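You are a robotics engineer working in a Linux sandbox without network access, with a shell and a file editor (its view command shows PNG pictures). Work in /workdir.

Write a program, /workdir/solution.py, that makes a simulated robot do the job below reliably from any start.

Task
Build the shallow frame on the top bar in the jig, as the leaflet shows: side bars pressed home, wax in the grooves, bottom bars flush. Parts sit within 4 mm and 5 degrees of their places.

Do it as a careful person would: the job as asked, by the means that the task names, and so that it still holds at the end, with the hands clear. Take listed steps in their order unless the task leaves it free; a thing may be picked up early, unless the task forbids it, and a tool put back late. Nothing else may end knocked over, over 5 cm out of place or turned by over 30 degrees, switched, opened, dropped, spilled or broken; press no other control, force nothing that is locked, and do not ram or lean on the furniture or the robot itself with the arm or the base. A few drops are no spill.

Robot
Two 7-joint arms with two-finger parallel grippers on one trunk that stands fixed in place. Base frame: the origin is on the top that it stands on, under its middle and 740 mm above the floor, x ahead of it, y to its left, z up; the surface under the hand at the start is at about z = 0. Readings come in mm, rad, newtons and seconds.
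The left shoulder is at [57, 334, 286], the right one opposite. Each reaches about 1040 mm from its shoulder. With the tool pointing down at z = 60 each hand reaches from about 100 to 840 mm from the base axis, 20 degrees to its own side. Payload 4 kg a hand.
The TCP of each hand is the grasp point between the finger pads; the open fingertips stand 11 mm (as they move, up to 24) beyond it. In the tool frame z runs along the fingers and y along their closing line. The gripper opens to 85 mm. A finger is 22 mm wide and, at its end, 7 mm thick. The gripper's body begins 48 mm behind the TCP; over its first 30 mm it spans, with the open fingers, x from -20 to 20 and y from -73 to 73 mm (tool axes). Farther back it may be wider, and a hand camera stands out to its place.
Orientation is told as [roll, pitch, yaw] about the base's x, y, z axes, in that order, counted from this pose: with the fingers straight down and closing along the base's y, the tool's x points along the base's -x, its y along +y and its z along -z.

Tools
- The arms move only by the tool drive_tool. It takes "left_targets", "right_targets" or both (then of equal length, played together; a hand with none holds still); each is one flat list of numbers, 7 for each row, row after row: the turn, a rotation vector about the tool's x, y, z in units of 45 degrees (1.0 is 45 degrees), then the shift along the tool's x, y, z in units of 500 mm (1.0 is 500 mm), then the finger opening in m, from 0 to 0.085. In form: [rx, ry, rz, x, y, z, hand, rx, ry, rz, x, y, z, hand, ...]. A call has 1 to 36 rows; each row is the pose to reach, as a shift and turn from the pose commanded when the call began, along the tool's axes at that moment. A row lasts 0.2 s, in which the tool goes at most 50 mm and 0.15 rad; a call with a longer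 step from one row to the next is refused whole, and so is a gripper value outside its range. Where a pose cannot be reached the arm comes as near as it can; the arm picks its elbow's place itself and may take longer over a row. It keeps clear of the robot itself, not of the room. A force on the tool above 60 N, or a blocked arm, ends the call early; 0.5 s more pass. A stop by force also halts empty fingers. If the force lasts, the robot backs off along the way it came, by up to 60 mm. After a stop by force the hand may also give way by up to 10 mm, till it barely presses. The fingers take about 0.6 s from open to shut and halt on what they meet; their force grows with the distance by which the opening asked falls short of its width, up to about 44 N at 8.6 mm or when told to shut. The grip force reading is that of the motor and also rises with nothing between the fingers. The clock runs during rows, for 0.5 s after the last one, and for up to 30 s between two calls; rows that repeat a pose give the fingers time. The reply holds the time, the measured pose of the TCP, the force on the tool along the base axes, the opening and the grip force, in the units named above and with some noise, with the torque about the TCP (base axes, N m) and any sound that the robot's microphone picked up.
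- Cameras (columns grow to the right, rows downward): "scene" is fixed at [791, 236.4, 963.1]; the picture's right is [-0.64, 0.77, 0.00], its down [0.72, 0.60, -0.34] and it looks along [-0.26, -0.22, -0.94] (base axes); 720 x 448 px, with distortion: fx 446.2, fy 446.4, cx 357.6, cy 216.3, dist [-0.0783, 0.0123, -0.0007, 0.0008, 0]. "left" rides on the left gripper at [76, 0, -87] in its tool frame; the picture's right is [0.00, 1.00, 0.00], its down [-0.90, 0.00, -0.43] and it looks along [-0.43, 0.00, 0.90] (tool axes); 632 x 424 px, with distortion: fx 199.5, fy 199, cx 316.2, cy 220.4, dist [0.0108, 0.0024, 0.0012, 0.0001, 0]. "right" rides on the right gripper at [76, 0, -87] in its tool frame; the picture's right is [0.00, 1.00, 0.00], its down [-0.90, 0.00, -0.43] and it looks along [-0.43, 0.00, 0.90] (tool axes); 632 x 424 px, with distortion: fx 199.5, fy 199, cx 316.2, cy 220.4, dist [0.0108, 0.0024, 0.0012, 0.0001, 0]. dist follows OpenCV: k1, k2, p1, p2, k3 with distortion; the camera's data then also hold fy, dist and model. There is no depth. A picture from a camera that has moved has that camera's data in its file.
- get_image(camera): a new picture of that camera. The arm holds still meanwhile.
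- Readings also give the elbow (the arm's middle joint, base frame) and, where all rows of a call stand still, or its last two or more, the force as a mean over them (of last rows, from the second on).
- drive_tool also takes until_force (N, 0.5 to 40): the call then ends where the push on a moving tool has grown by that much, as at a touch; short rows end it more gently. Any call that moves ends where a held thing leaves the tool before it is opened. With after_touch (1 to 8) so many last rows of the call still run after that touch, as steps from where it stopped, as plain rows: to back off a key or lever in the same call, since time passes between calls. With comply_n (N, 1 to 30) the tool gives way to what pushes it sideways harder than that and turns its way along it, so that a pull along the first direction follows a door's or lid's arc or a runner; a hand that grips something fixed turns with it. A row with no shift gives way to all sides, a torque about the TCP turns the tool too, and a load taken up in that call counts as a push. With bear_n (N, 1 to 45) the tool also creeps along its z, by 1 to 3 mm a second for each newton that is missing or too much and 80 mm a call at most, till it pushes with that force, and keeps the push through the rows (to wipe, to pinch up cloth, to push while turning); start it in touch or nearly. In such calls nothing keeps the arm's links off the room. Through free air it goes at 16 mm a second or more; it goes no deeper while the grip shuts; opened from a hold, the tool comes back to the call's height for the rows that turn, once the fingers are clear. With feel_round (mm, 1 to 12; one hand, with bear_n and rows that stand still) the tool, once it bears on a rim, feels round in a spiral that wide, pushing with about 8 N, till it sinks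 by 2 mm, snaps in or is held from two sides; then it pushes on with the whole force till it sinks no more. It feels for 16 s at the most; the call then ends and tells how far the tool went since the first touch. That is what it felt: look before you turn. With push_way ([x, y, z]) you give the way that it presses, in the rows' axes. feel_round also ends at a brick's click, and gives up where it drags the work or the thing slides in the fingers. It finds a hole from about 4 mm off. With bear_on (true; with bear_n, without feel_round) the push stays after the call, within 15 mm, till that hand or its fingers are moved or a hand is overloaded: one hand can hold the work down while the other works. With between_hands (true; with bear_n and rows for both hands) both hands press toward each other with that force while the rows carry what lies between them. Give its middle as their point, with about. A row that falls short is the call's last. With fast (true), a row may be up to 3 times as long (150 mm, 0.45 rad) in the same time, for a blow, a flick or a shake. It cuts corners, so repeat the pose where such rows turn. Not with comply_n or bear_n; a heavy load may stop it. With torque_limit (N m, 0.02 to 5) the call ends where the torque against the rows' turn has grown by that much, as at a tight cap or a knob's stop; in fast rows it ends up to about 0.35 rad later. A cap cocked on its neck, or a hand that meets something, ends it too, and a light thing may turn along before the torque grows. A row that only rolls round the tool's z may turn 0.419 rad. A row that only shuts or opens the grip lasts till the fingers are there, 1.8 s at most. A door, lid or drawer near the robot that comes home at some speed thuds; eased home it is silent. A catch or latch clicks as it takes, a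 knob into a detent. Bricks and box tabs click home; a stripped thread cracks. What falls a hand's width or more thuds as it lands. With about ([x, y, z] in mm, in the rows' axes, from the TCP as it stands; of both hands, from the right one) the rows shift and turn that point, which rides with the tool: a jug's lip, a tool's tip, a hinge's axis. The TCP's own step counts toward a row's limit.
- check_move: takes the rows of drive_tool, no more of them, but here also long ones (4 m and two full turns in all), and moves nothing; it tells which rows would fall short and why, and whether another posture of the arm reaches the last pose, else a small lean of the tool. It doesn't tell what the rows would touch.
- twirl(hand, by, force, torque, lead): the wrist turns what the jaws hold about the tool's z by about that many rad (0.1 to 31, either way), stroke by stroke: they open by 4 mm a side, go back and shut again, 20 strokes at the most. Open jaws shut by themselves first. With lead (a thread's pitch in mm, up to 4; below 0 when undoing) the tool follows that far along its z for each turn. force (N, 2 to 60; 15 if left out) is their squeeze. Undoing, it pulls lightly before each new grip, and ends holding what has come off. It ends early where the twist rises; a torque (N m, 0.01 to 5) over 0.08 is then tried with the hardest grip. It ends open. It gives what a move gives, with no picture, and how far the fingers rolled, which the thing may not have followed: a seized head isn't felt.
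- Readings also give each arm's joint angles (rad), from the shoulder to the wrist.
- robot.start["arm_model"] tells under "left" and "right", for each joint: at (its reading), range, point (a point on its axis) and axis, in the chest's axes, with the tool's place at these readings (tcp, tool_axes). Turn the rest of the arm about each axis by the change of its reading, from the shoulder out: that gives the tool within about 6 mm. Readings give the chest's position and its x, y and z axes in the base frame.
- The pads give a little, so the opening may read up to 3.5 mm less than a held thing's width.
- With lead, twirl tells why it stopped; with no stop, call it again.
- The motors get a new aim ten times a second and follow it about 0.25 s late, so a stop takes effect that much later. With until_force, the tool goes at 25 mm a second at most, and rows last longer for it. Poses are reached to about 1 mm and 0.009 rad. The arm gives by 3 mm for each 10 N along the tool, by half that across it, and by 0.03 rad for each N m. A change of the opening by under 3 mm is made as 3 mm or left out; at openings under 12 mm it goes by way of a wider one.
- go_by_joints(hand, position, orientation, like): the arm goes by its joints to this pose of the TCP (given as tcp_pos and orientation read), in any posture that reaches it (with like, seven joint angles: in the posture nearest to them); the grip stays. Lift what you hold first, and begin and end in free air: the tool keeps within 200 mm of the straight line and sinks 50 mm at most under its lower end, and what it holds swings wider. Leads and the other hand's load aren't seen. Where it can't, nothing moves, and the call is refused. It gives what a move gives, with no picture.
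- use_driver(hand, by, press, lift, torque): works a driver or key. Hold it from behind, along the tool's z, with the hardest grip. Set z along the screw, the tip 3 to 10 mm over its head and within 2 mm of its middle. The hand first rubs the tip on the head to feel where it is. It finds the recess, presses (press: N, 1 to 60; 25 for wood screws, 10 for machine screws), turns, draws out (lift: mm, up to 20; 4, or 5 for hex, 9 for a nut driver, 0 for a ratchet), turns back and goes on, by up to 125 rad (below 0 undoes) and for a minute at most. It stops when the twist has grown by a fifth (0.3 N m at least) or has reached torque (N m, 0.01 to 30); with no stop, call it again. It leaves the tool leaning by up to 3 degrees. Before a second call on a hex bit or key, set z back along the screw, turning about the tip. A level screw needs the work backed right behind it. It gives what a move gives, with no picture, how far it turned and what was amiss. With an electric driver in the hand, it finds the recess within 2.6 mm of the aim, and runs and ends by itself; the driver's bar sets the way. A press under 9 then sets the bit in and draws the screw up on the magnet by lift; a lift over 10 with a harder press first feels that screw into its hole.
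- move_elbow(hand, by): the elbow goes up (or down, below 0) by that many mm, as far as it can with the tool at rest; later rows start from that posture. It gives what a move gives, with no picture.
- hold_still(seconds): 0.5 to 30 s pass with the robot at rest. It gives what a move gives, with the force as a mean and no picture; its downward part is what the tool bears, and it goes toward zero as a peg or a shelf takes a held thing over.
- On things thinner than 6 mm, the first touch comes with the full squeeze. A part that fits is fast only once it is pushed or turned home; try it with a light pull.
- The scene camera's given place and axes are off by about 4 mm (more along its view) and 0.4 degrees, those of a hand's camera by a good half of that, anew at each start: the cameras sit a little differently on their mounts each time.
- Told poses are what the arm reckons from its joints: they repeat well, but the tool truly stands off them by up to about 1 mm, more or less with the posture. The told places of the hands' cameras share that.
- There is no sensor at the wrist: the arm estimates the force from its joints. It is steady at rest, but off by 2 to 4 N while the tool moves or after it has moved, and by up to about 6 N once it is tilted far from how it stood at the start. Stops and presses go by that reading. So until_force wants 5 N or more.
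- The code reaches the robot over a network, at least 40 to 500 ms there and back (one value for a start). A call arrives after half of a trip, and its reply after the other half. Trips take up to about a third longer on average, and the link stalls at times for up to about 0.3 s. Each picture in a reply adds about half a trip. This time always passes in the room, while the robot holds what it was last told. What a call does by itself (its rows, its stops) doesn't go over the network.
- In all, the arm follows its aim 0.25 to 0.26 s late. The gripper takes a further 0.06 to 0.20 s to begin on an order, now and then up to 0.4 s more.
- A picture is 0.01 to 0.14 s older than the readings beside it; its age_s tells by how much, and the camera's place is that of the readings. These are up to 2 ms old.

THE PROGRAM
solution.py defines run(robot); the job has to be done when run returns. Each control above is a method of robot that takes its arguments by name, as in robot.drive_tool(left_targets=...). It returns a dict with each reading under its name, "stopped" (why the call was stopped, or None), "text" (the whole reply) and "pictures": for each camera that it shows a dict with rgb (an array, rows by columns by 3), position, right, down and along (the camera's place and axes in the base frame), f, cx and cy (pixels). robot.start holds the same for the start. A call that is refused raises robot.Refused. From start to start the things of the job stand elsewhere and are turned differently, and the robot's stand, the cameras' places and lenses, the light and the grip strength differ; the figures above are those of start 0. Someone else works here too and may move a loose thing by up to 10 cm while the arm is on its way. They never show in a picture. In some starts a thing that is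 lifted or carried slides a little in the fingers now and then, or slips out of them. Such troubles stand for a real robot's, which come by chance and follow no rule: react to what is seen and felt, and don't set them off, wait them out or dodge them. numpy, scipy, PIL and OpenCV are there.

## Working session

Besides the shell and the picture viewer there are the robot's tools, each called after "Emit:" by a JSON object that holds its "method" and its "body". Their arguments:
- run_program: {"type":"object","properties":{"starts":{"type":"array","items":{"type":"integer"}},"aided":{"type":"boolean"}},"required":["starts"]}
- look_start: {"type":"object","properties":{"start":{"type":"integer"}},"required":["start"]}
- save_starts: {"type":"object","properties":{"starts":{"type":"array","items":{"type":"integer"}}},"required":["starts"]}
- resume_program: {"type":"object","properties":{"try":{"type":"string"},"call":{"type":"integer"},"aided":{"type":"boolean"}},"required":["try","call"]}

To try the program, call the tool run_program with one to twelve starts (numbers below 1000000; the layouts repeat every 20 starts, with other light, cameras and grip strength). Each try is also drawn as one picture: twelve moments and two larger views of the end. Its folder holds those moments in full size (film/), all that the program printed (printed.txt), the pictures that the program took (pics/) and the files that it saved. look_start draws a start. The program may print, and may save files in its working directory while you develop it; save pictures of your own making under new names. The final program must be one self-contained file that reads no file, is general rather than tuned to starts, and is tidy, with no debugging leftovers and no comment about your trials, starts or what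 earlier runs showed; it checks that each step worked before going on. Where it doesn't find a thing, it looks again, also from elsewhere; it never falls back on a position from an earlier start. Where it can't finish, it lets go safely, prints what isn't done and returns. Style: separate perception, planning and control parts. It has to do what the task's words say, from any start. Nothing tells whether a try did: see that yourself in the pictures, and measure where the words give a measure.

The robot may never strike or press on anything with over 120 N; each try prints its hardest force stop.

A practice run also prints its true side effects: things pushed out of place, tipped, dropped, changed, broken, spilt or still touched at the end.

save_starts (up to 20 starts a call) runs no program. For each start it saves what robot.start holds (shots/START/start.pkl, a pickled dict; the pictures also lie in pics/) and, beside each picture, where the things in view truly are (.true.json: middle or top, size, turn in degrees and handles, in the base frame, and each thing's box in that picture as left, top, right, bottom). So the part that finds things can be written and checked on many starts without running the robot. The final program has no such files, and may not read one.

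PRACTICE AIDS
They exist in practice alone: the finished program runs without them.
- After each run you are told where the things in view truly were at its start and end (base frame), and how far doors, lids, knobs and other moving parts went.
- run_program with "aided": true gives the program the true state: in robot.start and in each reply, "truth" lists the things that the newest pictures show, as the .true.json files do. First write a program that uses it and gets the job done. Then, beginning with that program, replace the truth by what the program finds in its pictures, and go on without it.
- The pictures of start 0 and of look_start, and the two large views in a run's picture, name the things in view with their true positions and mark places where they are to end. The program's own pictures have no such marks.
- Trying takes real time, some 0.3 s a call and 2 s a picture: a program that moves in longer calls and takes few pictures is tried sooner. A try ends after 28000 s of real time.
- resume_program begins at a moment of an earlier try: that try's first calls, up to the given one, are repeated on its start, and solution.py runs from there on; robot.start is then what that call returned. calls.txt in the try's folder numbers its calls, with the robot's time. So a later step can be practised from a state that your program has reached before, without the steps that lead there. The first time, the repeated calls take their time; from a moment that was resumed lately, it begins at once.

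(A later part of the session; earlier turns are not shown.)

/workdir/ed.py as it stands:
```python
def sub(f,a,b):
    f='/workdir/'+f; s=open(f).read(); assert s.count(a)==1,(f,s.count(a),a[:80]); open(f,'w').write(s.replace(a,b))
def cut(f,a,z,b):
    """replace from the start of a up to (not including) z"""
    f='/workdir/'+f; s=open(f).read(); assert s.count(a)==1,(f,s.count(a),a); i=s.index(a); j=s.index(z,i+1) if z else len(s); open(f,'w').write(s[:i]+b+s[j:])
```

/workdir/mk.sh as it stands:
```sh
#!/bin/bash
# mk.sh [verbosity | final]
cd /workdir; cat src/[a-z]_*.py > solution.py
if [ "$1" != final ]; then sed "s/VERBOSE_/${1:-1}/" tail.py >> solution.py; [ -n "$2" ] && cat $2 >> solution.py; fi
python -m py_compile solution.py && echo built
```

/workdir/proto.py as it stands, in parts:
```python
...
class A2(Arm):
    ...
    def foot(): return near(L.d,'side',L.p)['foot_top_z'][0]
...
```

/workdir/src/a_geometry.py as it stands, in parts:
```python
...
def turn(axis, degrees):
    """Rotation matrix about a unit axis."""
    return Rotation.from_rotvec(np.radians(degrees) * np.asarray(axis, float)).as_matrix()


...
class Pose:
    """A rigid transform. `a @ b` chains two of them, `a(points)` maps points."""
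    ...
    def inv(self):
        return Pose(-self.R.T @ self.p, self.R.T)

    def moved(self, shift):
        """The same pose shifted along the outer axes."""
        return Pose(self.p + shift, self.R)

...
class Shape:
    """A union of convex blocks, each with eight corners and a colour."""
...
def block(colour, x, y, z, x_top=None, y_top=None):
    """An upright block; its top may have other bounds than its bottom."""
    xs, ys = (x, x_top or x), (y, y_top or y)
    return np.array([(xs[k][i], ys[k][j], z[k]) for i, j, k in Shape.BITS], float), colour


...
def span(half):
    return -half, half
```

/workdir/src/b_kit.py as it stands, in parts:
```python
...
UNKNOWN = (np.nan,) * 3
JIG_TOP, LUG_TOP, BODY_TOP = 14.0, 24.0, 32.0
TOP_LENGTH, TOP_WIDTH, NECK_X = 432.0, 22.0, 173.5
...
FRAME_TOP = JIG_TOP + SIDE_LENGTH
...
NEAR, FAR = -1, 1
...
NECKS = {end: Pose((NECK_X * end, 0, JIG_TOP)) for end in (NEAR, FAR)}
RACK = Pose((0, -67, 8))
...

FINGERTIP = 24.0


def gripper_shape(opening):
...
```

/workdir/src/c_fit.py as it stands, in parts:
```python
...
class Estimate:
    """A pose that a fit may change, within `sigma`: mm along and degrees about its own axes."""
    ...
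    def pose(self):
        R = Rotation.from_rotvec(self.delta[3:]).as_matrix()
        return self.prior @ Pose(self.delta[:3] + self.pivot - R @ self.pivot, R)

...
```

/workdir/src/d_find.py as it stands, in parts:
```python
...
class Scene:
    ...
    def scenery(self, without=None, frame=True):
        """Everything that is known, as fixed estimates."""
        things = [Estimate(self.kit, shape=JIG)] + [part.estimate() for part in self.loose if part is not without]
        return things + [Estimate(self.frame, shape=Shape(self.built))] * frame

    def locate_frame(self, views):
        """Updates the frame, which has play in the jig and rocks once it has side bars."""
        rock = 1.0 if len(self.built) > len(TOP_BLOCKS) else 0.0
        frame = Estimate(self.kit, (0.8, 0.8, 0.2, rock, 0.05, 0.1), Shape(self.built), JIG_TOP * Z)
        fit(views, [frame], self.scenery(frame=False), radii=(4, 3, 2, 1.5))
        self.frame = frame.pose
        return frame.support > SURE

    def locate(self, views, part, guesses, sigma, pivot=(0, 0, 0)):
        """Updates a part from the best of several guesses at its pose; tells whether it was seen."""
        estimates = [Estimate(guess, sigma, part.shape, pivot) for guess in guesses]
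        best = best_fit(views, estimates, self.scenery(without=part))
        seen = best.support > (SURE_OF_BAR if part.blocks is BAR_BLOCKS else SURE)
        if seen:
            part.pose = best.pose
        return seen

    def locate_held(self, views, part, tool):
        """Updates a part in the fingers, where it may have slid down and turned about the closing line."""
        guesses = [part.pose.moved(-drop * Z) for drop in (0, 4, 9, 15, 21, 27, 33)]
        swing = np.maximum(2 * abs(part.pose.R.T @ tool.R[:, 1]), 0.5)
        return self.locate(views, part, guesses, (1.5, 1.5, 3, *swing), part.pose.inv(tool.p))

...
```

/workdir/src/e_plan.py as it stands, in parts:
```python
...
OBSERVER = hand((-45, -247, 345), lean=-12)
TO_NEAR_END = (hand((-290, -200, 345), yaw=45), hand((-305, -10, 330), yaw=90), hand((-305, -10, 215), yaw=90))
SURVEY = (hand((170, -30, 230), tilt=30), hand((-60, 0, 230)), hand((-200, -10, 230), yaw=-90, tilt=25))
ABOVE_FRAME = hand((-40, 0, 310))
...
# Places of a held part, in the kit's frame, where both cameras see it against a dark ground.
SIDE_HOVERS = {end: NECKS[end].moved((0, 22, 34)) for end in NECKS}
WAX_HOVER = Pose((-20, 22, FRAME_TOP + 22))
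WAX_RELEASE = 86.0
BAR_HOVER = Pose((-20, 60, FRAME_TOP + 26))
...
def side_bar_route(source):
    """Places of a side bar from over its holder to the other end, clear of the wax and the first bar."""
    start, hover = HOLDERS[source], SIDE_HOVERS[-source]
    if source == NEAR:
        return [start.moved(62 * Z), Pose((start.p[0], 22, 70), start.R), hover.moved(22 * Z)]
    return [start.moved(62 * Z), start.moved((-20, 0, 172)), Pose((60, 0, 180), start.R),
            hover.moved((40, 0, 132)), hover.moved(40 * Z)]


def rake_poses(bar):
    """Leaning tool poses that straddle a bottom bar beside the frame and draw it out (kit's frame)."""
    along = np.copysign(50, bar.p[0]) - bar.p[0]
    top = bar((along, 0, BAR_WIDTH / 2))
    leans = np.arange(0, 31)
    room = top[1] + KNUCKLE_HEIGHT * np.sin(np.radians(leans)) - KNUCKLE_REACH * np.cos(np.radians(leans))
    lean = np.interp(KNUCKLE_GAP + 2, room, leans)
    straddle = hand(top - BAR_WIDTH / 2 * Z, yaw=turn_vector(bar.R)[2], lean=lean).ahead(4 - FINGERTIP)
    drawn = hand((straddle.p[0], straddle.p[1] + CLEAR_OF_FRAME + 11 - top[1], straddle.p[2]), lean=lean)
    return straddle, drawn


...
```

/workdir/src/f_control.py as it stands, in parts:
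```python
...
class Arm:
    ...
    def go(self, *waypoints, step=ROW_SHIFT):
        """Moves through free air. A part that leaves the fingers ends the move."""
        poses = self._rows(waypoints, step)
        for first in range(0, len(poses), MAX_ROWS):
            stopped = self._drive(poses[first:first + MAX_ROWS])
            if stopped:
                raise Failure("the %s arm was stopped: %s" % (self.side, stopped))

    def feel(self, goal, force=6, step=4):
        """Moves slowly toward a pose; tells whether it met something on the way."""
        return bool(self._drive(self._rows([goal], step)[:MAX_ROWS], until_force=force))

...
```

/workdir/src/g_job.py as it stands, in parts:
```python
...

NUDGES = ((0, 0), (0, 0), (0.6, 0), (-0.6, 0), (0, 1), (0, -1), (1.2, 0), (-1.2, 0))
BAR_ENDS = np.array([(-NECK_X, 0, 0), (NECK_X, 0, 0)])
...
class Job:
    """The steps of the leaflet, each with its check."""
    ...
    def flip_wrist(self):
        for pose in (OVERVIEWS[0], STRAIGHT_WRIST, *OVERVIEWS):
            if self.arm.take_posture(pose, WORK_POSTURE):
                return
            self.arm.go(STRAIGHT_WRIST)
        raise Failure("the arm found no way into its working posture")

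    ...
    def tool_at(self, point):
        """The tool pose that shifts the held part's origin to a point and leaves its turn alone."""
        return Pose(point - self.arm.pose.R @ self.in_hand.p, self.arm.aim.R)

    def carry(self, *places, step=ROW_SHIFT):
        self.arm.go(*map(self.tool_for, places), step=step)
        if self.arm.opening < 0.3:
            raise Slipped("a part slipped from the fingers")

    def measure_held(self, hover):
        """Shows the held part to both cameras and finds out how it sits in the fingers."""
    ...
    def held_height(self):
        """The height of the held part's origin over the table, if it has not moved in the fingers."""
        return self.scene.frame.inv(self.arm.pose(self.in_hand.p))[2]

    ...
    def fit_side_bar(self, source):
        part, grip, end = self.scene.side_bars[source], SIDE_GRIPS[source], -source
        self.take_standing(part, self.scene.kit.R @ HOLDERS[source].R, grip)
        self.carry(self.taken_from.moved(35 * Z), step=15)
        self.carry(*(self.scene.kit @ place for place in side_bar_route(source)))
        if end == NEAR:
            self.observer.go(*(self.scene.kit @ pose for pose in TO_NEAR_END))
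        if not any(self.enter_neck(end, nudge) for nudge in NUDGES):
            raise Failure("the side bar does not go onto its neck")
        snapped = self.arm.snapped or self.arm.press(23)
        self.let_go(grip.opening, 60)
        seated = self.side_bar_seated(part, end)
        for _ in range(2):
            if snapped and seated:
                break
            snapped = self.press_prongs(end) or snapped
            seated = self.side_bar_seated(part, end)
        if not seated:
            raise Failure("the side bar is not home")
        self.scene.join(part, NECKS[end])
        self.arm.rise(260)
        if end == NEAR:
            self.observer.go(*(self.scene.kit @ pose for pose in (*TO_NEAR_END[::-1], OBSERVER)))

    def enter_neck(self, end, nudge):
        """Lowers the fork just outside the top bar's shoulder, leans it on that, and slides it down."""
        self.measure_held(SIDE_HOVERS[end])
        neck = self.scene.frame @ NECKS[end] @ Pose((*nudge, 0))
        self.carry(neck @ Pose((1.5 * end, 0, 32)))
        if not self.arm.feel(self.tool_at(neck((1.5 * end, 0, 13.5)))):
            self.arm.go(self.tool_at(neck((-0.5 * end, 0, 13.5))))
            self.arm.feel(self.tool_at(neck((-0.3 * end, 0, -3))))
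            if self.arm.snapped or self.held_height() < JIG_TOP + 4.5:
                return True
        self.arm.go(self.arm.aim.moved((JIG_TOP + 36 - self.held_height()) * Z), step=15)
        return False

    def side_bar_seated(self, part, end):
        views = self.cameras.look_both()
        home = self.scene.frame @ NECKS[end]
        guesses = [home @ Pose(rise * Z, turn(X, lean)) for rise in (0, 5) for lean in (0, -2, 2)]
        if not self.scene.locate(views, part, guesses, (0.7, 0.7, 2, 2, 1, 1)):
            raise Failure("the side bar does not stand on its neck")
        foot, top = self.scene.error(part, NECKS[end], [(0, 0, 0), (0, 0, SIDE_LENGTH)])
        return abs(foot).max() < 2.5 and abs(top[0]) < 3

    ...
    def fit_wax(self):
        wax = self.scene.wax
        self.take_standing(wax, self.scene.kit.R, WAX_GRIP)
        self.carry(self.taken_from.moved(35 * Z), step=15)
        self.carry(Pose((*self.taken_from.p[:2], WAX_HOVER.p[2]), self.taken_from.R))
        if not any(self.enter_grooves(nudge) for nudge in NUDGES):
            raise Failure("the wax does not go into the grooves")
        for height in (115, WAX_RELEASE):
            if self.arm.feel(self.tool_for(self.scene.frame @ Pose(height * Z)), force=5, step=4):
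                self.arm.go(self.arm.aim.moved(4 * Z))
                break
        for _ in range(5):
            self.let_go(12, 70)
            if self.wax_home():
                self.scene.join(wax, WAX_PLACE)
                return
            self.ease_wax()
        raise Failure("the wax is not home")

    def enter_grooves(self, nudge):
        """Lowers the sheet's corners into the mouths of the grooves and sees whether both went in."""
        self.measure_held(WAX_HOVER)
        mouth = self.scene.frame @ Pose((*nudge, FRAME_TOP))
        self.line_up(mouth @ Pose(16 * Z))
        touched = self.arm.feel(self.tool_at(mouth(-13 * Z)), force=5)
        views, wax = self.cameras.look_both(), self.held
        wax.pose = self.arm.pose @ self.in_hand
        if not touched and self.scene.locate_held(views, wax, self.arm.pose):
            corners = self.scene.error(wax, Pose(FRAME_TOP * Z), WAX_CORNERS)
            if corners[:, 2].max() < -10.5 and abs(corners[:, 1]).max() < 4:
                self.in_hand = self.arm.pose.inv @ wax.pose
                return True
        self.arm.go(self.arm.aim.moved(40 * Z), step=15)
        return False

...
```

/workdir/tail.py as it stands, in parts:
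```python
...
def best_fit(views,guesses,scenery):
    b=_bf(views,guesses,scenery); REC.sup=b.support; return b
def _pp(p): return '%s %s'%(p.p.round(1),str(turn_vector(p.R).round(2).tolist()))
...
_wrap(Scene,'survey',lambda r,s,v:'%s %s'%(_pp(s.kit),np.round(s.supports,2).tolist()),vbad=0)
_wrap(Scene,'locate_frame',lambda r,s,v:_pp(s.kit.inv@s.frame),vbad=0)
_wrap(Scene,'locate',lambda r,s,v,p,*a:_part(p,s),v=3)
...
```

View /workdir/v/a.png

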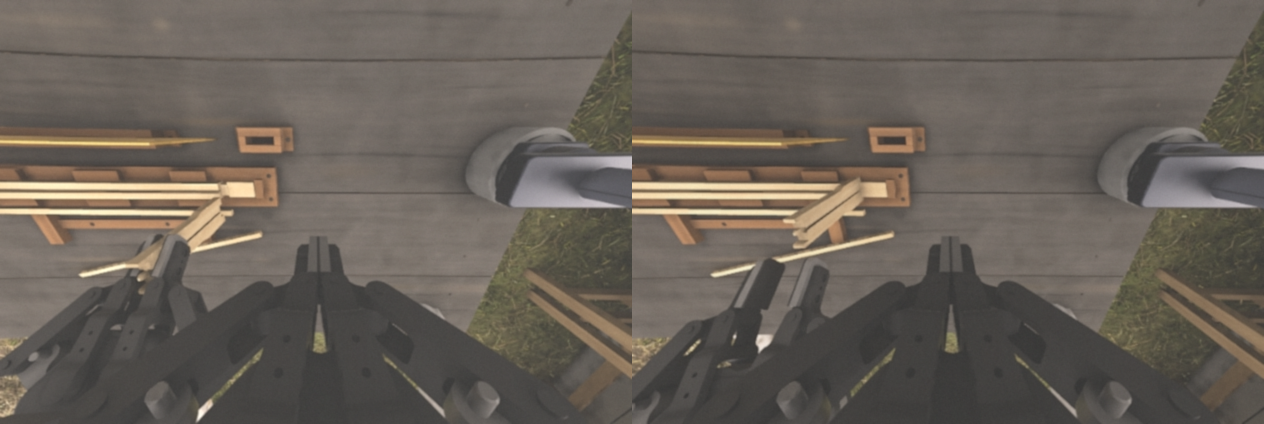

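```bash
cd /workdir && python - <<'EOF'
from ed import *
f='src/g_job.py'
sub(f,'''        if end == NEAR:
            self.observer.go(*(self.scene.kit @ pose for pose in TO_NEAR_END))
''','')
sub(f,'''        if end == NEAR:
            self.observer.go(*(self.scene.kit @ pose for pose in (*TO_NEAR_END[::-1], OBSERVER)))
''','')
sub(f,'''        guesses = [home @ Pose(rise * Z, turn(X, lean)) for rise in (0, 5) for lean in (0, -2, 2)]
        if not self.scene.locate(views, part, guesses, (0.7, 0.7, 2, 2, 1, 1)):''','''        guesses = [home @ Pose(rise * Z) for rise in (0, 4, 8)]
        if not self.scene.locate(views, part, guesses, (0.5, 0.4, 1.5, 1.5, 1, 0.3)):''')
sub(f,'return abs(foot).max() < 2.5 and abs(top[0]) < 3','return foot[2] < 2.5 and abs(top[0]) < 3')
sub(f,'''        self.carry(neck @ Pose((1.5 * end, 0, 32)))''','''        self.carry(neck @ Pose((1.5 * end, 0, 44)), neck @ Pose((1.5 * end, 0, 30)))''')
f='src/e_plan.py'
cut(f,'TO_NEAR_END','SURVEY = (','')
sub(f,'SIDE_HOVERS = {end: NECKS[end].moved((0, 22, 34)) for end in NECKS}','SIDE_HOVERS = {FAR: Pose((NECK_X, 22, 54)), NEAR: Pose((80, 32, 60))}')
sub(f,'''    return [start.moved(62 * Z), start.moved((-20, 0, 172)), Pose((60, 0, 180), start.R),
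            hover.moved((40, 0, 132)), hover.moved(40 * Z)]''','''    return [start.moved(62 * Z), start.moved((-20, 0, 182)), Pose((*hover.p[:2], 190), start.R), hover.moved(40 * Z)]''')
sub('src/b_kit.py','''FINGERTIP = 24.0
''','''FINGERTIP = 24.0
HAND_SHADOW = Shape([block(UNKNOWN, (24, 25), span(20), (-75, -5))])
''')
f='src/d_find.py'
sub(f,'''    def locate(self, views, part, guesses, sigma, pivot=(0, 0, 0)):''','''    def locate(self, views, part, guesses, sigma, pivot=(0, 0, 0), screens=()):''')
sub(f,'best_fit(views, estimates, self.scenery(without=part))','best_fit(views, estimates, self.scenery(without=part) + list(screens))')
sub(f,'(1.5, 1.5, 3, *swing), part.pose.inv(tool.p))','(1.5, 1.5, 3, *swing), part.pose.inv(tool.p),\n                           [Estimate(tool, shape=HAND_SHADOW)])')
EOF
time python t9.py 023 024
```

```text
024_start7 9 0 True err [ 0.29 -0.08  2.03] tilt 0.8/1 rot [-0.75 -0.18 -0.11] frame err [-0.79 -0.18  0.  ] 0.6s
0 16 median [ 0.01  0.24  0.15 -0.47 -0.1   0.02 -0.09 -0.32  0.02] sd [0.21 0.52 0.62 0.71 0.33 0.04 0.23 0.53 0.17]
1 14 median [ 0.1   0.08 -0.18 -0.18  0.13 -0.05 -0.07  0.16 -0.04] sd [0.33 0.51 0.69 0.6  0.36 0.04 0.76 0.18 0.23]
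2 12 median [ 0.18  0.5   0.15  0.22  0.23 -0.   -0.1   0.04  0.01] sd [0.64 0.34 0.61 0.75 0.31 0.08 0.08 0.29 0.19]
real	1m9.907s
user	2m0.729s
sys	0m1.304s
```

```bash
cd /workdir && ./mk.sh 0
```

```text
built
```

Emit:
{"method": "run_program", "body": {"starts": [1,2,3,9,10,13,14,15,16,17,18,19], "aided": true}}

```text
start 1: the program ran to its end; ended at 137 s after 89 calls; force stops 0; side effects: none; picture: runs/026_start1/film.png
truly, at the start (base frame, mm): wax foundation sheet middle [580.0, -37.0, 70.0], turned 180.0 degrees; frame bottom bar middle [667.0, 128.0, 16.0], turned 176.0 degrees; frame bottom bar middle [580.0, 77.0, 18.0], turned 180.0 degrees; frame side bar middle [815.0, -35.0, 78.0], turned -90.0 degrees; frame side bar middle [345.0, -35.0, 78.0], turned -90.0 degrees; leaflet middle [521.0, -251.0, 133.0], turned -163.0 degrees; frame top bar middle [580.0, 32.0, 23.0], turned 180.0 degrees
truly, at the end (base frame, mm): wax foundation sheet middle [578.0, 25.0, 83.0], turned 180.0 degrees; frame bottom bar middle [667.0, 128.0, 16.0], turned 176.0 degrees; frame bottom bar middle [580.0, 77.0, 18.0], turned 180.0 degrees; frame side bar middle [406.0, 44.0, 86.0], turned 180.0 degrees; frame side bar middle [753.0, 44.0, 86.0], turned 0.0 degrees; leaflet middle [521.0, -251.0, 133.0], turned -163.0 degrees; frame top bar middle [580.0, 33.0, 26.0], turned -180.0 degrees
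135#88 locate_frame -> False [-0.2  3.   0.1] [-0.22, 0.04, 0.18]
Not done: the wax, the first bottom bar, the second bottom bar (the wax is not seen in the frame).

start 2: the program ran to its end; ended at 197 s after 154 calls; force stops 0; side effects: none; picture: runs/026_start2/film.png
truly, at the start (base frame, mm): wax foundation sheet middle [580.0, -37.0, 70.0], turned 180.0 degrees; frame bottom bar middle [534.0, 153.0, 14.0], turned -164.0 degrees; frame bottom bar middle [582.0, 68.0, 18.0], turned 179.0 degrees; frame side bar middle [815.0, -35.0, 78.0], turned -90.0 degrees; frame side bar middle [345.0, -35.0, 78.0], turned -90.0 degrees; frame top bar middle [580.0, 32.0, 23.0], turned 180.0 degrees; leaflet middle [704.0, -274.0, 133.0], turned -160.0 degrees
truly, at the end (base frame, mm): wax foundation sheet middle [581.0, 32.0, 88.0], turned -180.0 degrees; frame bottom bar middle [581.0, 26.0, 150.0], turned -180.0 degrees; frame bottom bar middle [580.0, 38.0, 150.0], turned 180.0 degrees; frame side bar middle [407.0, 32.0, 84.0], turned -180.0 degrees; frame side bar middle [754.0, 32.0, 84.0], turned 1.0 degrees; frame top bar middle [580.0, 32.0, 23.0], turned -180.0 degrees; leaflet middle [704.0, -274.0, 133.0], turned -160.0 degrees
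84#58 enter_neck -> False (-1, (0, 0))
The frame is built.

start 3: the program ran to its end; ended at 89 s after 59 calls; force stops 0; side effects: none; picture: runs/026_start3/film.png
truly, at the start (base frame, mm): wax foundation sheet middle [580.0, -37.0, 70.0], turned 180.0 degrees; frame bottom bar middle [556.0, 165.0, 12.0], turned 165.0 degrees; frame bottom bar middle [580.0, 77.0, 18.0], turned 180.0 degrees; frame side bar middle [815.0, -35.0, 78.0], turned -90.0 degrees; frame side bar middle [345.0, -35.0, 78.0], turned -90.0 degrees; leaflet middle [611.0, -259.0, 133.0], turned -172.0 degrees; frame top bar middle [580.0, 32.0, 23.0], turned 180.0 degrees
truly, at the end (base frame, mm): wax foundation sheet middle [580.0, -37.0, 70.0], turned 180.0 degrees; frame bottom bar middle [556.0, 165.0, 12.0], turned 165.0 degrees; frame bottom bar middle [580.0, 77.0, 18.0], turned 180.0 degrees; frame side bar middle [471.0, 36.0, 37.0], turned 88.0 degrees; frame side bar middle [754.0, 32.0, 84.0], turned 0.0 degrees; leaflet middle [611.0, -259.0, 133.0], turned -172.0 degrees; frame top bar middle [580.0, 32.0, 23.0], turned -180.0 degrees
86#57 enter_neck -> False (-1, (0, 0))
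87#58 >> stopped in row 4 (left hand): the held thing left the tool; the commanded pose is now the measured one
87#58     drive_tool [532.2, 48.2, 172.1] [  0.  -35.5 -90.3] f [0.2, 0.7, -1.6] m [-0.19, -0.13, -0.05] w 0.0 TOUCH [471.0, 36.0, 37.0] y88.0 t90 z[32.0, 41.0]
Not done: the near side bar, the wax, the first bottom bar, the second bottom bar (a part slipped from the fingers).
88#59    landed [([471.0, 36.0, 37.0], 88.0, 90, [32.0, 41.0]), ([754.0, 32.0, 84.0], 0.0, 0, [15.0, 154.0])]

start 9: the program ran to its end; ended at 195 s after 147 calls; force stops 0; side effects: none; picture: runs/026_start9/film.png
truly, at the start (base frame, mm): wax foundation sheet middle [580.0, -37.0, 70.0], turned 180.0 degrees; frame bottom bar middle [606.0, 155.0, 12.0], turned -168.0 degrees; frame bottom bar middle [580.0, 77.0, 18.0], turned 180.0 degrees; frame side bar middle [815.0, -35.0, 78.0], turned -90.0 degrees; frame side bar middle [345.0, -35.0, 78.0], turned -90.0 degrees; leaflet middle [524.0, -262.0, 133.0], turned -172.0 degrees; frame top bar middle [580.0, 32.0, 23.0], turned 180.0 degrees
truly, at the end (base frame, mm): wax foundation sheet middle [579.0, 32.0, 88.0], turned 180.0 degrees; frame bottom bar middle [579.0, 25.0, 150.0], turned 180.0 degrees; frame bottom bar middle [579.0, 38.0, 150.0], turned 180.0 degrees; frame side bar middle [406.0, 32.0, 84.0], turned 180.0 degrees; frame side bar middle [753.0, 32.0, 84.0], turned 0.0 degrees; leaflet middle [524.0, -262.0, 133.0], turned -172.0 degrees; frame top bar middle [580.0, 32.0, 23.0], turned 180.0 degrees
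82#55 enter_neck -> False (-1, (0, 0))
The frame is built.

start 10: the program ran to its end; ended at 191 s after 138 calls; force stops 0; side effects: none; picture: runs/026_start10/film.png
truly, at the start (base frame, mm): wax foundation sheet middle [580.0, -37.0, 70.0], turned 180.0 degrees; frame bottom bar middle [580.0, 127.0, 13.0], turned -175.0 degrees; frame bottom bar middle [579.0, 71.0, 18.0], turned 178.0 degrees; frame side bar middle [815.0, -35.0, 78.0], turned -90.0 degrees; frame side bar middle [345.0, -35.0, 78.0], turned -90.0 degrees; leaflet middle [583.0, -265.0, 133.0], turned 165.0 degrees; frame top bar middle [580.0, 32.0, 23.0], turned 180.0 degrees
truly, at the end (base frame, mm): wax foundation sheet middle [581.0, 32.0, 88.0], turned 180.0 degrees; frame bottom bar middle [580.0, 26.0, 150.0], turned 180.0 degrees; frame bottom bar middle [580.0, 38.0, 150.0], turned 180.0 degrees; frame side bar middle [407.0, 32.0, 84.0], turned 180.0 degrees; frame side bar middle [754.0, 32.0, 84.0], turned 0.0 degrees; leaflet middle [583.0, -265.0, 133.0], turned 165.0 degrees; frame top bar middle [580.0, 32.0, 23.0], turned 180.0 degrees
The frame is built.

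start 13: the program ran to its end; ended at 212 s after 156 calls; force stops 0; side effects: none; picture: runs/026_start13/film.png
truly, at the start (base frame, mm): wax foundation sheet middle [580.0, -37.0, 70.0], turned 180.0 degrees; frame bottom bar middle [617.0, 130.0, 14.0], turned 174.0 degrees; frame bottom bar middle [580.0, 77.0, 18.0], turned 180.0 degrees; frame side bar middle [815.0, -35.0, 78.0], turned -90.0 degrees; frame side bar middle [345.0, -35.0, 78.0], turned -90.0 degrees; leaflet middle [675.0, -204.0, 133.0], turned 174.0 degrees; frame top bar middle [580.0, 32.0, 23.0], turned 180.0 degrees
truly, at the end (base frame, mm): wax foundation sheet middle [580.0, 31.0, 88.0], turned 180.0 degrees; frame bottom bar middle [581.0, 26.0, 150.0], turned 180.0 degrees; frame bottom bar middle [581.0, 38.0, 150.0], turned 180.0 degrees; frame side bar middle [407.0, 32.0, 84.0], turned 180.0 degrees; frame side bar middle [754.0, 32.0, 84.0], turned 0.0 degrees; leaflet middle [675.0, -204.0, 133.0], turned 174.0 degrees; frame top bar middle [580.0, 32.0, 23.0], turned 180.0 degrees
83#55 enter_neck -> False (-1, (0, 0))
164#118 centre_end ->  (-1, 0)
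The frame is built.

start 14: the program ran to its end; ended at 204 s after 142 calls; force stops 0; side effects: none; picture: runs/026_start14/film.png
truly, at the start (base frame, mm): wax foundation sheet middle [480.0, -37.0, 70.0], turned 180.0 degrees; frame bottom bar middle [521.0, 159.0, 4.0], turned 170.0 degrees; frame bottom bar middle [480.0, 74.0, 18.0], turned 180.0 degrees; frame side bar middle [715.0, -35.0, 78.0], turned -90.0 degrees; frame side bar middle [245.0, -35.0, 78.0], turned -90.0 degrees; leaflet middle [506.0, -256.0, 133.0], turned 179.0 degrees; frame top bar middle [480.0, 32.0, 23.0], turned 180.0 degrees
truly, at the end (base frame, mm): wax foundation sheet middle [480.0, 32.0, 88.0], turned 180.0 degrees; frame bottom bar middle [478.0, 26.0, 150.0], turned 180.0 degrees; frame bottom bar middle [479.0, 38.0, 150.0], turned 180.0 degrees; frame side bar middle [306.0, 32.0, 84.0], turned 180.0 degrees; frame side bar middle [653.0, 32.0, 84.0], turned 1.0 degrees; leaflet middle [506.0, -256.0, 133.0], turned 179.0 degrees; frame top bar middle [480.0, 32.0, 23.0], turned 180.0 degrees
The frame is built.

start 15: the program ran to its end; ended at 178 s after 141 calls; force stops 0; side effects: none; picture: runs/026_start15/film.png
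truly, at the start (base frame, mm): wax foundation sheet middle [580.0, -37.0, 70.0], turned 180.0 degrees; frame bottom bar middle [646.0, 150.0, 4.0], turned 171.0 degrees; frame bottom bar middle [580.0, 76.0, 18.0], turned 177.0 degrees; frame side bar middle [815.0, -35.0, 78.0], turned -90.0 degrees; frame side bar middle [345.0, -35.0, 78.0], turned -90.0 degrees; leaflet middle [644.0, -277.0, 133.0], turned 176.0 degrees; frame top bar middle [580.0, 32.0, 23.0], turned 180.0 degrees
truly, at the end (base frame, mm): wax foundation sheet middle [580.0, 32.0, 88.0], turned 180.0 degrees; frame bottom bar middle [581.0, 26.0, 150.0], turned 180.0 degrees; frame bottom bar middle [580.0, 38.0, 150.0], turned 180.0 degrees; frame side bar middle [407.0, 32.0, 84.0], turned 180.0 degrees; frame side bar middle [754.0, 32.0, 84.0], turned 0.0 degrees; leaflet middle [644.0, -277.0, 133.0], turned 176.0 degrees; frame top bar middle [580.0, 32.0, 23.0], turned 180.0 degrees
The frame is built.

start 16: the program ran to its end; ended at 269 s after 160 calls; force stops 0; side effects: none; picture: runs/026_start16/film.png
truly, at the start (base frame, mm): wax foundation sheet middle [580.0, -37.0, 70.0], turned 180.0 degrees; frame bottom bar middle [551.0, 156.0, 4.0], turned 172.0 degrees; frame bottom bar middle [577.0, 74.0, 18.0], turned 178.0 degrees; frame side bar middle [815.0, -35.0, 78.0], turned -90.0 degrees; frame side bar middle [345.0, -35.0, 78.0], turned -90.0 degrees; frame top bar middle [580.0, 32.0, 23.0], turned 180.0 degrees; leaflet middle [651.0, -326.0, 133.0], turned 176.0 degrees
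truly, at the end (base frame, mm): wax foundation sheet middle [580.0, 33.0, 88.0], turned 180.0 degrees; frame bottom bar middle [580.0, 26.0, 150.0], turned 180.0 degrees; frame bottom bar middle [581.0, 38.0, 150.0], turned 180.0 degrees; frame side bar middle [407.0, 32.0, 84.0], turned 180.0 degrees; frame side bar middle [754.0, 32.0, 84.0], turned 0.0 degrees; leaflet middle [651.0, -326.0, 133.0], turned 176.0 degrees; frame top bar middle [580.0, 32.0, 23.0], turned 180.0 degrees
104#57 enter_neck -> False (-1, (0, 0))
116#65 enter_neck -> False (-1, (0, 0))
The frame is built.

start 17: the program ran to its end; ended at 197 s after 158 calls; force stops 0; side effects: none; picture: runs/026_start17/film.png
truly, at the start (base frame, mm): wax foundation sheet middle [580.0, -37.0, 70.0], turned 180.0 degrees; frame bottom bar middle [570.0, 164.0, 4.0], turned -178.0 degrees; frame bottom bar middle [580.0, 79.0, 18.0], turned -178.0 degrees; frame side bar middle [815.0, -35.0, 78.0], turned -90.0 degrees; frame side bar middle [345.0, -35.0, 78.0], turned -90.0 degrees; leaflet middle [683.0, -252.0, 133.0], turned -178.0 degrees; frame top bar middle [580.0, 32.0, 23.0], turned 180.0 degrees
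truly, at the end (base frame, mm): wax foundation sheet middle [581.0, 31.0, 88.0], turned 180.0 degrees; frame bottom bar middle [581.0, 26.0, 150.0], turned 180.0 degrees; frame bottom bar middle [580.0, 38.0, 150.0], turned 180.0 degrees; frame side bar middle [407.0, 32.0, 84.0], turned 180.0 degrees; frame side bar middle [754.0, 31.0, 84.0], turned 0.0 degrees; leaflet middle [683.0, -252.0, 133.0], turned -178.0 degrees; frame top bar middle [580.0, 32.0, 23.0], turned 180.0 degrees
78#54 enter_neck -> False (-1, (0, 0))
87#62 enter_neck -> False (-1, (0, 0))
The frame is built.

start 18: the program ran to its end; ended at 184 s after 144 calls; force stops 0; side effects: none; picture: runs/026_start18/film.png
truly, at the start (base frame, mm): wax foundation sheet middle [530.0, -37.0, 70.0], turned 180.0 degrees; frame bottom bar middle [532.0, 165.0, 4.0], turned 175.0 degrees; frame bottom bar middle [530.0, 77.0, 18.0], turned 180.0 degrees; frame side bar middle [765.0, -35.0, 78.0], turned -90.0 degrees; frame side bar middle [295.0, -35.0, 78.0], turned -90.0 degrees; leaflet middle [475.0, -246.0, 133.0], turned -162.0 degrees; frame top bar middle [530.0, 32.0, 23.0], turned 180.0 degrees
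truly, at the end (base frame, mm): wax foundation sheet middle [529.0, 33.0, 88.0], turned -180.0 degrees; frame bottom bar middle [530.0, 26.0, 150.0], turned -180.0 degrees; frame bottom bar middle [529.0, 38.0, 150.0], turned -180.0 degrees; frame side bar middle [356.0, 32.0, 84.0], turned 180.0 degrees; frame side bar middle [703.0, 32.0, 84.0], turned 0.0 degrees; leaflet middle [475.0, -246.0, 133.0], turned -162.0 degrees; frame top bar middle [530.0, 32.0, 23.0], turned -180.0 degrees
The frame is built.

start 19: the program ran to its end; ended at 221 s after 141 calls; force stops 0; side effects: none; picture: runs/026_start19/film.png
truly, at the start (base frame, mm): wax foundation sheet middle [580.0, -37.0, 70.0], turned 180.0 degrees; frame bottom bar middle [538.0, 160.0, 4.0], turned 175.0 degrees; frame bottom bar middle [580.0, 77.0, 18.0], turned 180.0 degrees; frame side bar middle [815.0, -35.0, 78.0], turned -90.0 degrees; frame side bar middle [345.0, -35.0, 78.0], turned -90.0 degrees; leaflet middle [652.0, -335.0, 133.0], turned 177.0 degrees; frame top bar middle [580.0, 32.0, 23.0], turned 180.0 degrees
truly, at the end (base frame, mm): wax foundation sheet middle [580.0, 32.0, 88.0], turned 180.0 degrees; frame bottom bar middle [580.0, 26.0, 150.0], turned 180.0 degrees; frame bottom bar middle [580.0, 38.0, 150.0], turned 180.0 degrees; frame side bar middle [407.0, 32.0, 84.0], turned 180.0 degrees; frame side bar middle [754.0, 32.0, 84.0], turned 0.0 degrees; leaflet middle [652.0, -335.0, 133.0], turned 177.0 degrees; frame top bar middle [580.0, 32.0, 23.0], turned 180.0 degrees
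The frame is built.
```

```bash
cd /workdir && for s in 2 9 16 17; do echo == $s; grep -B11 -m1 'enter_neck -> False' runs/026_start$s/log.txt | grep -v 'locate ->\|measure_held ->' | cut -c1-200 | sed 's/drive_tool//; s/ m \[[^]]*\]//'; done; echo; tail -32 runs/026_start1/log.txt | grep -v 'locate ->' | cut -c1-220 | sed 's/drive_tool//'
```

```text
== 2
75#50      [659.8, 64.1, 217.9] [ -0.2 -35.1 -89.8] f [0.0, 1.6, 0.4] w 9.0  [660.0, 62.0, 166.0] y-180.0 t1 z[96.0, 236.0]
76#51      [660.2, 64.1, 178.1] [ -0.1 -35.  -89.7] f [1.2, 0.4, -0.9] w 9.0  [660.0, 63.0, 126.0] y-180.0 t1 z[56.0, 197.0]
76#53 locate_frame -> True [ 0.1  0.2 -0.1] [-0.11, -0.0, -0.05]
76#53 locate_held -> True side bar sup 0.94 centre [660.8  64.4 128.7] rel [80.4 31.2 58.9] [-0.29, 0.29, 0.25] | [660.0, 63.0, 126.0] y-180.0 t1 z[56.0, 196.0]
80#54      [404.8, 32.6, 163.6] [  0.2 -34.8 -90. ] f [-0.1, 0.5, -1.2] w 9.0  [405.0, 31.0, 112.0] y-180.0 t1 z[42.0, 182.0]
81#55      [405.4, 32.4, 146.7] [  0.2 -34.8 -90. ] f [0.9, 0.9, 0.2] w 9.0  [406.0, 31.0, 95.0] y-180.0 t1 z[25.0, 165.0]
82#56      [407.0, 33.0, 146.6] [  0.1 -34.8 -89.9] f [-0.2, 0.5, 0.0] w 9.0  [407.0, 31.0, 95.0] y-180.0 t1 z[25.0, 165.0]
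83#57      [407.0, 32.2, 145.7] [  0.1 -34.8 -89.9] f [-0.5, -0.1, 0.6] w 9.0 TOUCH [407.0, 30.0, 94.0] y-180.0 t1 z[24.0, 164.0]
84#58      [406.9, 32.4, 169.2] [  0.3 -34.8 -90. ] f [1.1, 1.3, -1.2] w 9.0  [407.0, 31.0, 118.0] y-180.0 t1 z[48.0, 188.0]
84#58 enter_neck -> False (-1, (0, 0))
== 9
73#47      [658.4, 63.4, 217.8] [ -0.3 -35.1 -89.7] f [1.0, -1.4, -1.8] w 8.8  [659.0, 61.0, 168.0] y-180.0 t0 z[98.0, 238.0]
74#48      [658.7, 64.0, 178.2] [  0.  -35.2 -89.9] f [0.4, -1.4, -0.9] w 8.8  [659.0, 61.0, 129.0] y-180.0 t0 z[59.0, 199.0]
74#50 locate_frame -> True [-0.4  0.   0. ] [-0.02, 0.05, 0.09]
74#50 locate_held -> True side bar sup 0.91 centre [658.3  62.  128.5] rel [80.  30.2 58.6] [0.12, 0.03, 0.36] | [659.0, 62.0, 128.0] y-180.0 t0 z[58.0, 198.0]
77#51      [402.8, 33.2, 164.2] [  0.1 -35.1 -90.3] f [1.0, -1.0, -1.1] w 8.8  [403.0, 31.0, 114.0] y180.0 t0 z[44.0, 184.0]
79#52      [403.0, 33.4, 147.3] [  0.1 -35.2 -90.3] f [-0.1, -2.4, -1.8] w 8.8  [404.0, 31.0, 97.0] y180.0 t0 z[28.0, 167.0]
80#53      [405.2, 33.3, 147.4] [  0.  -35.2 -90.2] f [-0.5, -2.0, -3.0] w 8.8  [406.0, 31.0, 98.0] y180.0 t0 z[28.0, 167.0]
81#54      [405.2, 32.8, 143.6] [  0.1 -35.2 -90.2] f [0.4, -2.0, -0.7] w 8.8 TOUCH [406.0, 30.0, 94.0] y180.0 t0 z[24.0, 164.0]
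82#55      [405.0, 33.4, 169.9] [  0.1 -35.2 -90.2] f [0.6, -2.7, -3.1] w 8.8  [405.0, 31.0, 120.0] y180.0 t0 z[50.0, 190.0]
82#55 enter_neck -> False (-1, (0, 0))
== 16
92#49      [659.1, 63.6, 218.7] [ -0.1 -35.3 -90. ] f [2.4, -1.9, -0.6] w 9.0  [659.0, 62.0, 170.0] y-180.0 t0 z[100.0, 240.0]
93#50      [659.4, 63.5, 179.4] [  0.  -35.4 -90. ] f [1.0, -2.0, -0.9] w 9.0  [660.0, 62.0, 131.0] y-180.0 t0 z[61.0, 201.0]
93#52 locate_frame -> True [-0.1  0.1  0.1] [-0.02, 0.04, -0.02]
93#52 locate_held -> True side bar sup 0.97 centre [659.5  63.1 130.4] rel [79.9 31.6 60.3] [0.35, 0.15, 0.29] | [660.0, 63.0, 130.0] y-180.0 t0 z[60.0, 200.0]
97#53      [403.9, 32.5, 164.0] [  0.3 -35.8 -90.4] f [2.0, -2.5, -0.1] w 9.0  [404.0, 31.0, 115.0] y180.0 t1 z[45.0, 185.0]
99#54      [403.7, 32.5, 147.5] [  0.4 -35.8 -90.4] f [2.5, -2.5, -0.5] w 9.0  [404.0, 31.0, 99.0] y180.0 t1 z[29.0, 169.0]
100#55      [405.7, 32.5, 147.4] [  0.3 -35.8 -90.4] f [2.4, -2.6, -1.5] w 9.0  [406.0, 31.0, 99.0] y180.0 t1 z[29.0, 169.0]
102#56      [405.8, 32.3, 142.3] [  0.3 -35.8 -90.4] f [3.0, -2.7, -0.2] w 9.0 TOUCH [406.0, 30.0, 94.0] y180.0 t1 z[24.0, 164.0]
104#57      [405.7, 32.4, 169.3] [  0.3 -35.8 -90.4] f [4.0, -1.1, -1.5] w 9.0  [406.0, 31.0, 121.0] y180.0 t1 z[51.0, 191.0]
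104#57 enter_neck -> False (-1, (0, 0))
== 17
69#46      [658.8, 63.4, 218.2] [ -0.4 -35.1 -89.9] f [3.7, 1.6, -1.6] w 8.8  [659.0, 61.0, 170.0] y180.0 t0 z[100.0, 240.0]
70#47      [659.9, 63.0, 178.2] [ -0.3 -35.  -89.9] f [2.1, 4.2, -3.3] w 8.8  [660.0, 60.0, 130.0] y180.0 t0 z[60.0, 199.0]
70#49 locate_frame -> True [0.6 0.7 0.1] [-0.21, 0.04, -0.12]
70#49 locate_held -> True side bar sup 0.92 centre [659.8  61.8 130.2] rel [79.3 30.  60.3] [0.64, 0.33, 0.35] | [660.0, 60.0, 130.0] y180.0 t0 z[60.0, 199.0]
73#50      [404.0, 34.8, 162.5] [  0.  -35.6 -90.5] f [3.1, 2.2, -1.9] w 8.8  [404.0, 31.0, 114.0] y179.0 t0 z[44.0, 184.0]
74#51      [404.7, 34.5, 146.1] [  0.  -35.6 -90.5] f [3.0, 2.2, -2.6] w 8.8  [405.0, 31.0, 98.0] y179.0 t0 z[28.0, 167.0]
75#52      [407.2, 34.1, 145.0] [  0.  -35.6 -90.5] f [3.2, 2.2, -2.8] w 8.8  [407.0, 31.0, 97.0] y179.0 t0 z[27.0, 167.0]
76#53      [407.3, 33.8, 142.3] [  0.  -35.6 -90.5] f [3.3, 3.0, -0.7] w 8.8 TOUCH [407.0, 31.0, 94.0] y180.0 t0 z[24.0, 164.0]
78#54      [406.9, 34.9, 168.0] [  0.  -35.6 -90.5] f [3.0, 2.5, -2.1] w 8.8  [407.0, 32.0, 120.0] y180.0 t0 z[50.0, 190.0]
78#54 enter_neck -> False (-1, (0, 0))

102#62      [405.5, 31.2, 131.4] [  0.  -35.3 -90.2] f [2.2, -1.4, 0.6] m [0.03, 0.5, -0.15] w 29.6  
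103#63      [406.2, 66.1, 180.7] [  0.1 -35.3 -90.1] f [0.8, -2.0, 1.5] m [0.11, 0.26, 0.03] w 29.6  
103#65 side_bar_seated -> True side bar sup 0.75 centre [406.   32.2  84.2] rel [-173.3   -0.1   14.2] [-0.25, 0.2, -0.15] | [406.0, 32.0, 84.0] y180.0 t0 z[15.0, 154.0]
106#66      [405.0, 65.9, 260.2] [  0.1 -35.2 -90.2] f [1.1, -1.4, -2.4] m [-0.2, 0.47, -0.16] w 29.6  
109#67      [578.8, -35.5, 179.8] [0.  0.2 0. ] f [1.0, -1.3, 1.3] m [0.03, 0.05, -0.1] w 19.8  
112#70      [579.3, -38.2, 148.4] [-0.1  0.1 -0.1] f [-0.7, -0.8, -1.5] m [-0.19, -0.05, -0.03] w 20.1  
114#71      [580.0, -37.7, 109.6] [-0.1  0.2  0. ] f [1.3, -0.5, 2.0] m [-0.02, 0.37, 0.01] w 19.8  
116#72      [580.1, -36.6, 109.9] [0.4 0.2 0. ] f [0.7, 0.8, 1.8] m [0.42, 0.26, 0.0] w 1.9  
116#72 take -> True wax sheet w 1.9
116#72 take_standing ->  
117#73      [579.5, -38.1, 144.7] [ 0.   0.2 -0.1] f [0.8, -0.7, -2.5] m [0.15, 0.36, -0.05] w 1.9  [579.0, -36.0, 70.0] y-180.0 t1 z[8.0, 132.0]
118#74      [579.6, -38.2, 278.0] [-0.1  0.2 -0.1] f [-1.0, -1.5, 1.1] m [0.0, 0.06, -0.08] w 1.9  [579.0, -38.0, 204.0] y180.0 t0 z[142.0, 266.0]
120#75      [559.1, 52.4, 278.3] [-1.  -0.2  0.7] f [1.1, -5.0, -0.7] m [-0.25, 0.06, 0.49] w 2.7  [560.0, 47.0, 204.0] y-179.0 t6 z[141.0, 268.0]
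120#77 locate_frame -> True [0.1 4.3 0.3] [1.42, 0.03, -0.04]
120#77 locate_held -> True wax sheet sup 0.61 centre [559.5  48.  206.8] rel [-19.5  14.8 144.1] [-2.41, -0.7, 0.87] | [560.0, 48.0, 204.0] y-179.0 t6 z[141.0, 268.0]
120#77 measure_held ->  
122#78      [580.4, 31.2, 303.5] [ 1.5  0.4 -0.1] f [-0.7, -0.2, -3.0] m [-0.22, -0.07, -0.08] w 1.9  [580.0, 33.0, 229.0] y180.0 t1 z[167.0, 291.0]
125#79      [579.8, 32.1, 275.0] [ 1.5  0.4 -0.1] f [-0.6, -0.8, 1.4] m [-0.02, 0.08, 0.01] w 1.9  [579.0, 34.0, 201.0] y180.0 t1 z[138.0, 263.0]
125#81 locate_held -> True wax sheet sup 0.85 centre [579.9  31.9 202.6] rel [ -0.2   1.6 140.3] [0.38, 0.38, 0.4] | [579.0, 34.0, 201.0] y180.0 t1 z[139.0, 263.0]
125#81 enter_grooves -> True ((0, 0),)
129#82      [579.1, 31.8, 250.0] [ 1.   0.2 -0.4] f [0.1, -2.8, 1.8] m [0.06, 0.24, 0.02] w 1.9  [579.0, 33.0, 176.0] y180.0 t0 z[113.0, 238.0]
131#83      [579.0, 32.4, 220.9] [ 0.7  0.3 -0.3] f [-1.2, -5.2, 1.4] m [-0.04, 0.09, 0.27] w 2.3  [579.0, 31.0, 146.0] y-180.0 t2 z[84.0, 209.0]
132#84      [579.0, 32.4, 220.6] [ 1.1 -0.2 -0.3] f [-1.4, -1.4, -0.1] m [0.03, 0.11, -0.01] w 12.2  
134#85      [578.9, 31.6, 291.0] [ 1.  -0.2 -0.3] f [0.4, -1.4, -0.7] m [0.03, 0.11, -0.05] w 12.2  
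135#86      [539.3, 31.7, 310.0] [ 0.1 -0.4 -0.3] f [-0.3, -1.9, 0.1] m [0.04, 0.03, 0.11] w 12.2  
135#88 locate_frame -> False [-0.2  3.   0.1] [-0.22, 0.04, 0.18]
135#88 wax_home raised Failure('the wax is not seen in the frame')
137#89      [538.7, 31.1, 329.9] [ 0.1 -0.2 -0.3] f [-1.3, -1.2, -0.8] m [0.0, -0.06, -0.06] w 12.2  
```

```bash
cd /workdir && python - <<'EOF'
from ed import *
f='src/g_job.py'
cut(f,'    def enter_neck','    def side_bar_seated','''    def enter_neck(self, end, nudge):
        """Lowers the fork just outside the top bar's shoulder, leans it on that, and feels for the neck."""
        self.measure_held(SIDE_HOVERS[end])
        neck = self.scene.frame @ NECKS[end] @ Pose(nudge * X)
        self.carry(neck @ Pose((1.5 * end, 0, 30)))
        if not self.arm.feel(self.tool_at(neck((1.5 * end, 0, 13.5)))):
            for aside in (0, 1, -1, 2, -2):
                over = self.tool_at(neck((-0.5 * end, aside, 13.5)))
                self.arm.go(Pose((*self.arm.aim.p[:2], over.p[2]), over.R), over)
                self.arm.feel(self.tool_at(neck((-0.3 * end, aside, -3))))
                if self.arm.snapped or self.held_height() < JIG_TOP + 4.5:
                    return True
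                if not LUG_TOP - 2.5 < self.held_height() < LUG_TOP + 2.5:
                    break
        self.arm.go(self.arm.aim.moved((JIG_TOP + 40 - self.held_height()) * Z), step=15)
        return False

''')
sub(f,'NUDGES = ((0, 0), (0, 0), (0.6, 0), (-0.6, 0), (0, 1), (0, -1), (1.2, 0), (-1.2, 0))','''NECK_NUDGES = (0, 0, 0.7, -0.7, 1.4, -1.4)
GROOVE_NUDGES = ((0, 0), (0, 0), (0.6, 0), (-0.6, 0), (0, 1), (0, -1), (1.2, 0), (-1.2, 0))''')
sub(f,'self.enter_neck(end, nudge) for nudge in NUDGES','self.enter_neck(end, nudge) for nudge in NECK_NUDGES')
sub(f,'self.enter_grooves(nudge) for nudge in NUDGES','self.enter_grooves(nudge) for nudge in GROOVE_NUDGES')
sub(f,'''        self.carry(Pose((*self.taken_from.p[:2], WAX_HOVER.p[2]), self.taken_from.R))
''','''        self.carry(*(self.scene.kit @ place for place in WAX_ROUTE))
''')
sub(f,'''        if not touched and self.scene.locate_held(views, wax, self.arm.pose):''','''        if not touched and self.scene.locate_frame(views) and self.scene.locate_held(views, wax, self.arm.pose):''')
sub(f,'abs(corners[:, 1]).max() < 4','abs(corners[:, 1]).max() < 2.5')
f='src/e_plan.py'
sub(f,'SIDE_HOVERS = {FAR: Pose((NECK_X, 22, 54)), NEAR: Pose((80, 32, 60))}','SIDE_HOVERS = {end: NECKS[end].moved((0, 24, 38)) for end in NECKS}')
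sub(f,'''WAX_HOVER = Pose((-20, 22, FRAME_TOP + 22))
''','''WAX_HOVER = Pose((-20, 24, FRAME_TOP + 22))
WAX_ROUTE = (RACK.moved(197 * Z), WAX_HOVER.moved(29 * Z))
''')
cut(f,'''        return [start.moved(62 * Z), Pose''','\n\ndef rake','''        return [start.moved(78 * Z), Pose((start.p[0], hover.p[1], 86), start.R), hover.moved(34 * Z)]
    return [start.moved(78 * Z), start.moved((-20, 0, 187)), Pose((60, 0, 195), start.R),
            hover.moved((40, 0, 132)), hover.moved(40 * Z)]
''')
sub('src/d_find.py','''        self.frame = frame.pose
''','''        self.frame = frame.pose
        self.supports = frame.support
''')
sub('tail.py',"lambda r,s,v:_pp(s.kit.inv@s.frame)","lambda r,s,v:_pp(s.kit.inv@s.frame)+' sup %.2f'%s.supports")
EOF
cat > x_check.py <<'EOF'
def run(robot):
    job=Job(robot); job.flip_wrist() if 0 else None
    for rows in ([0,0,0,0,0,-0.1,0.05],[0,0,0,-1.5,0,0,0.05,0,0,0,0,0,0,0.05],[0,0,0,0.7,-0.2,0.2,0.05]):
        d=robot.check_move(left_targets=rows); print({k:v for k,v in d.items()})
EOF
sed -i 's/^    job=Job.*$//' x_check.py; ./mk.sh 0 x_check.py
```

```text
built
```

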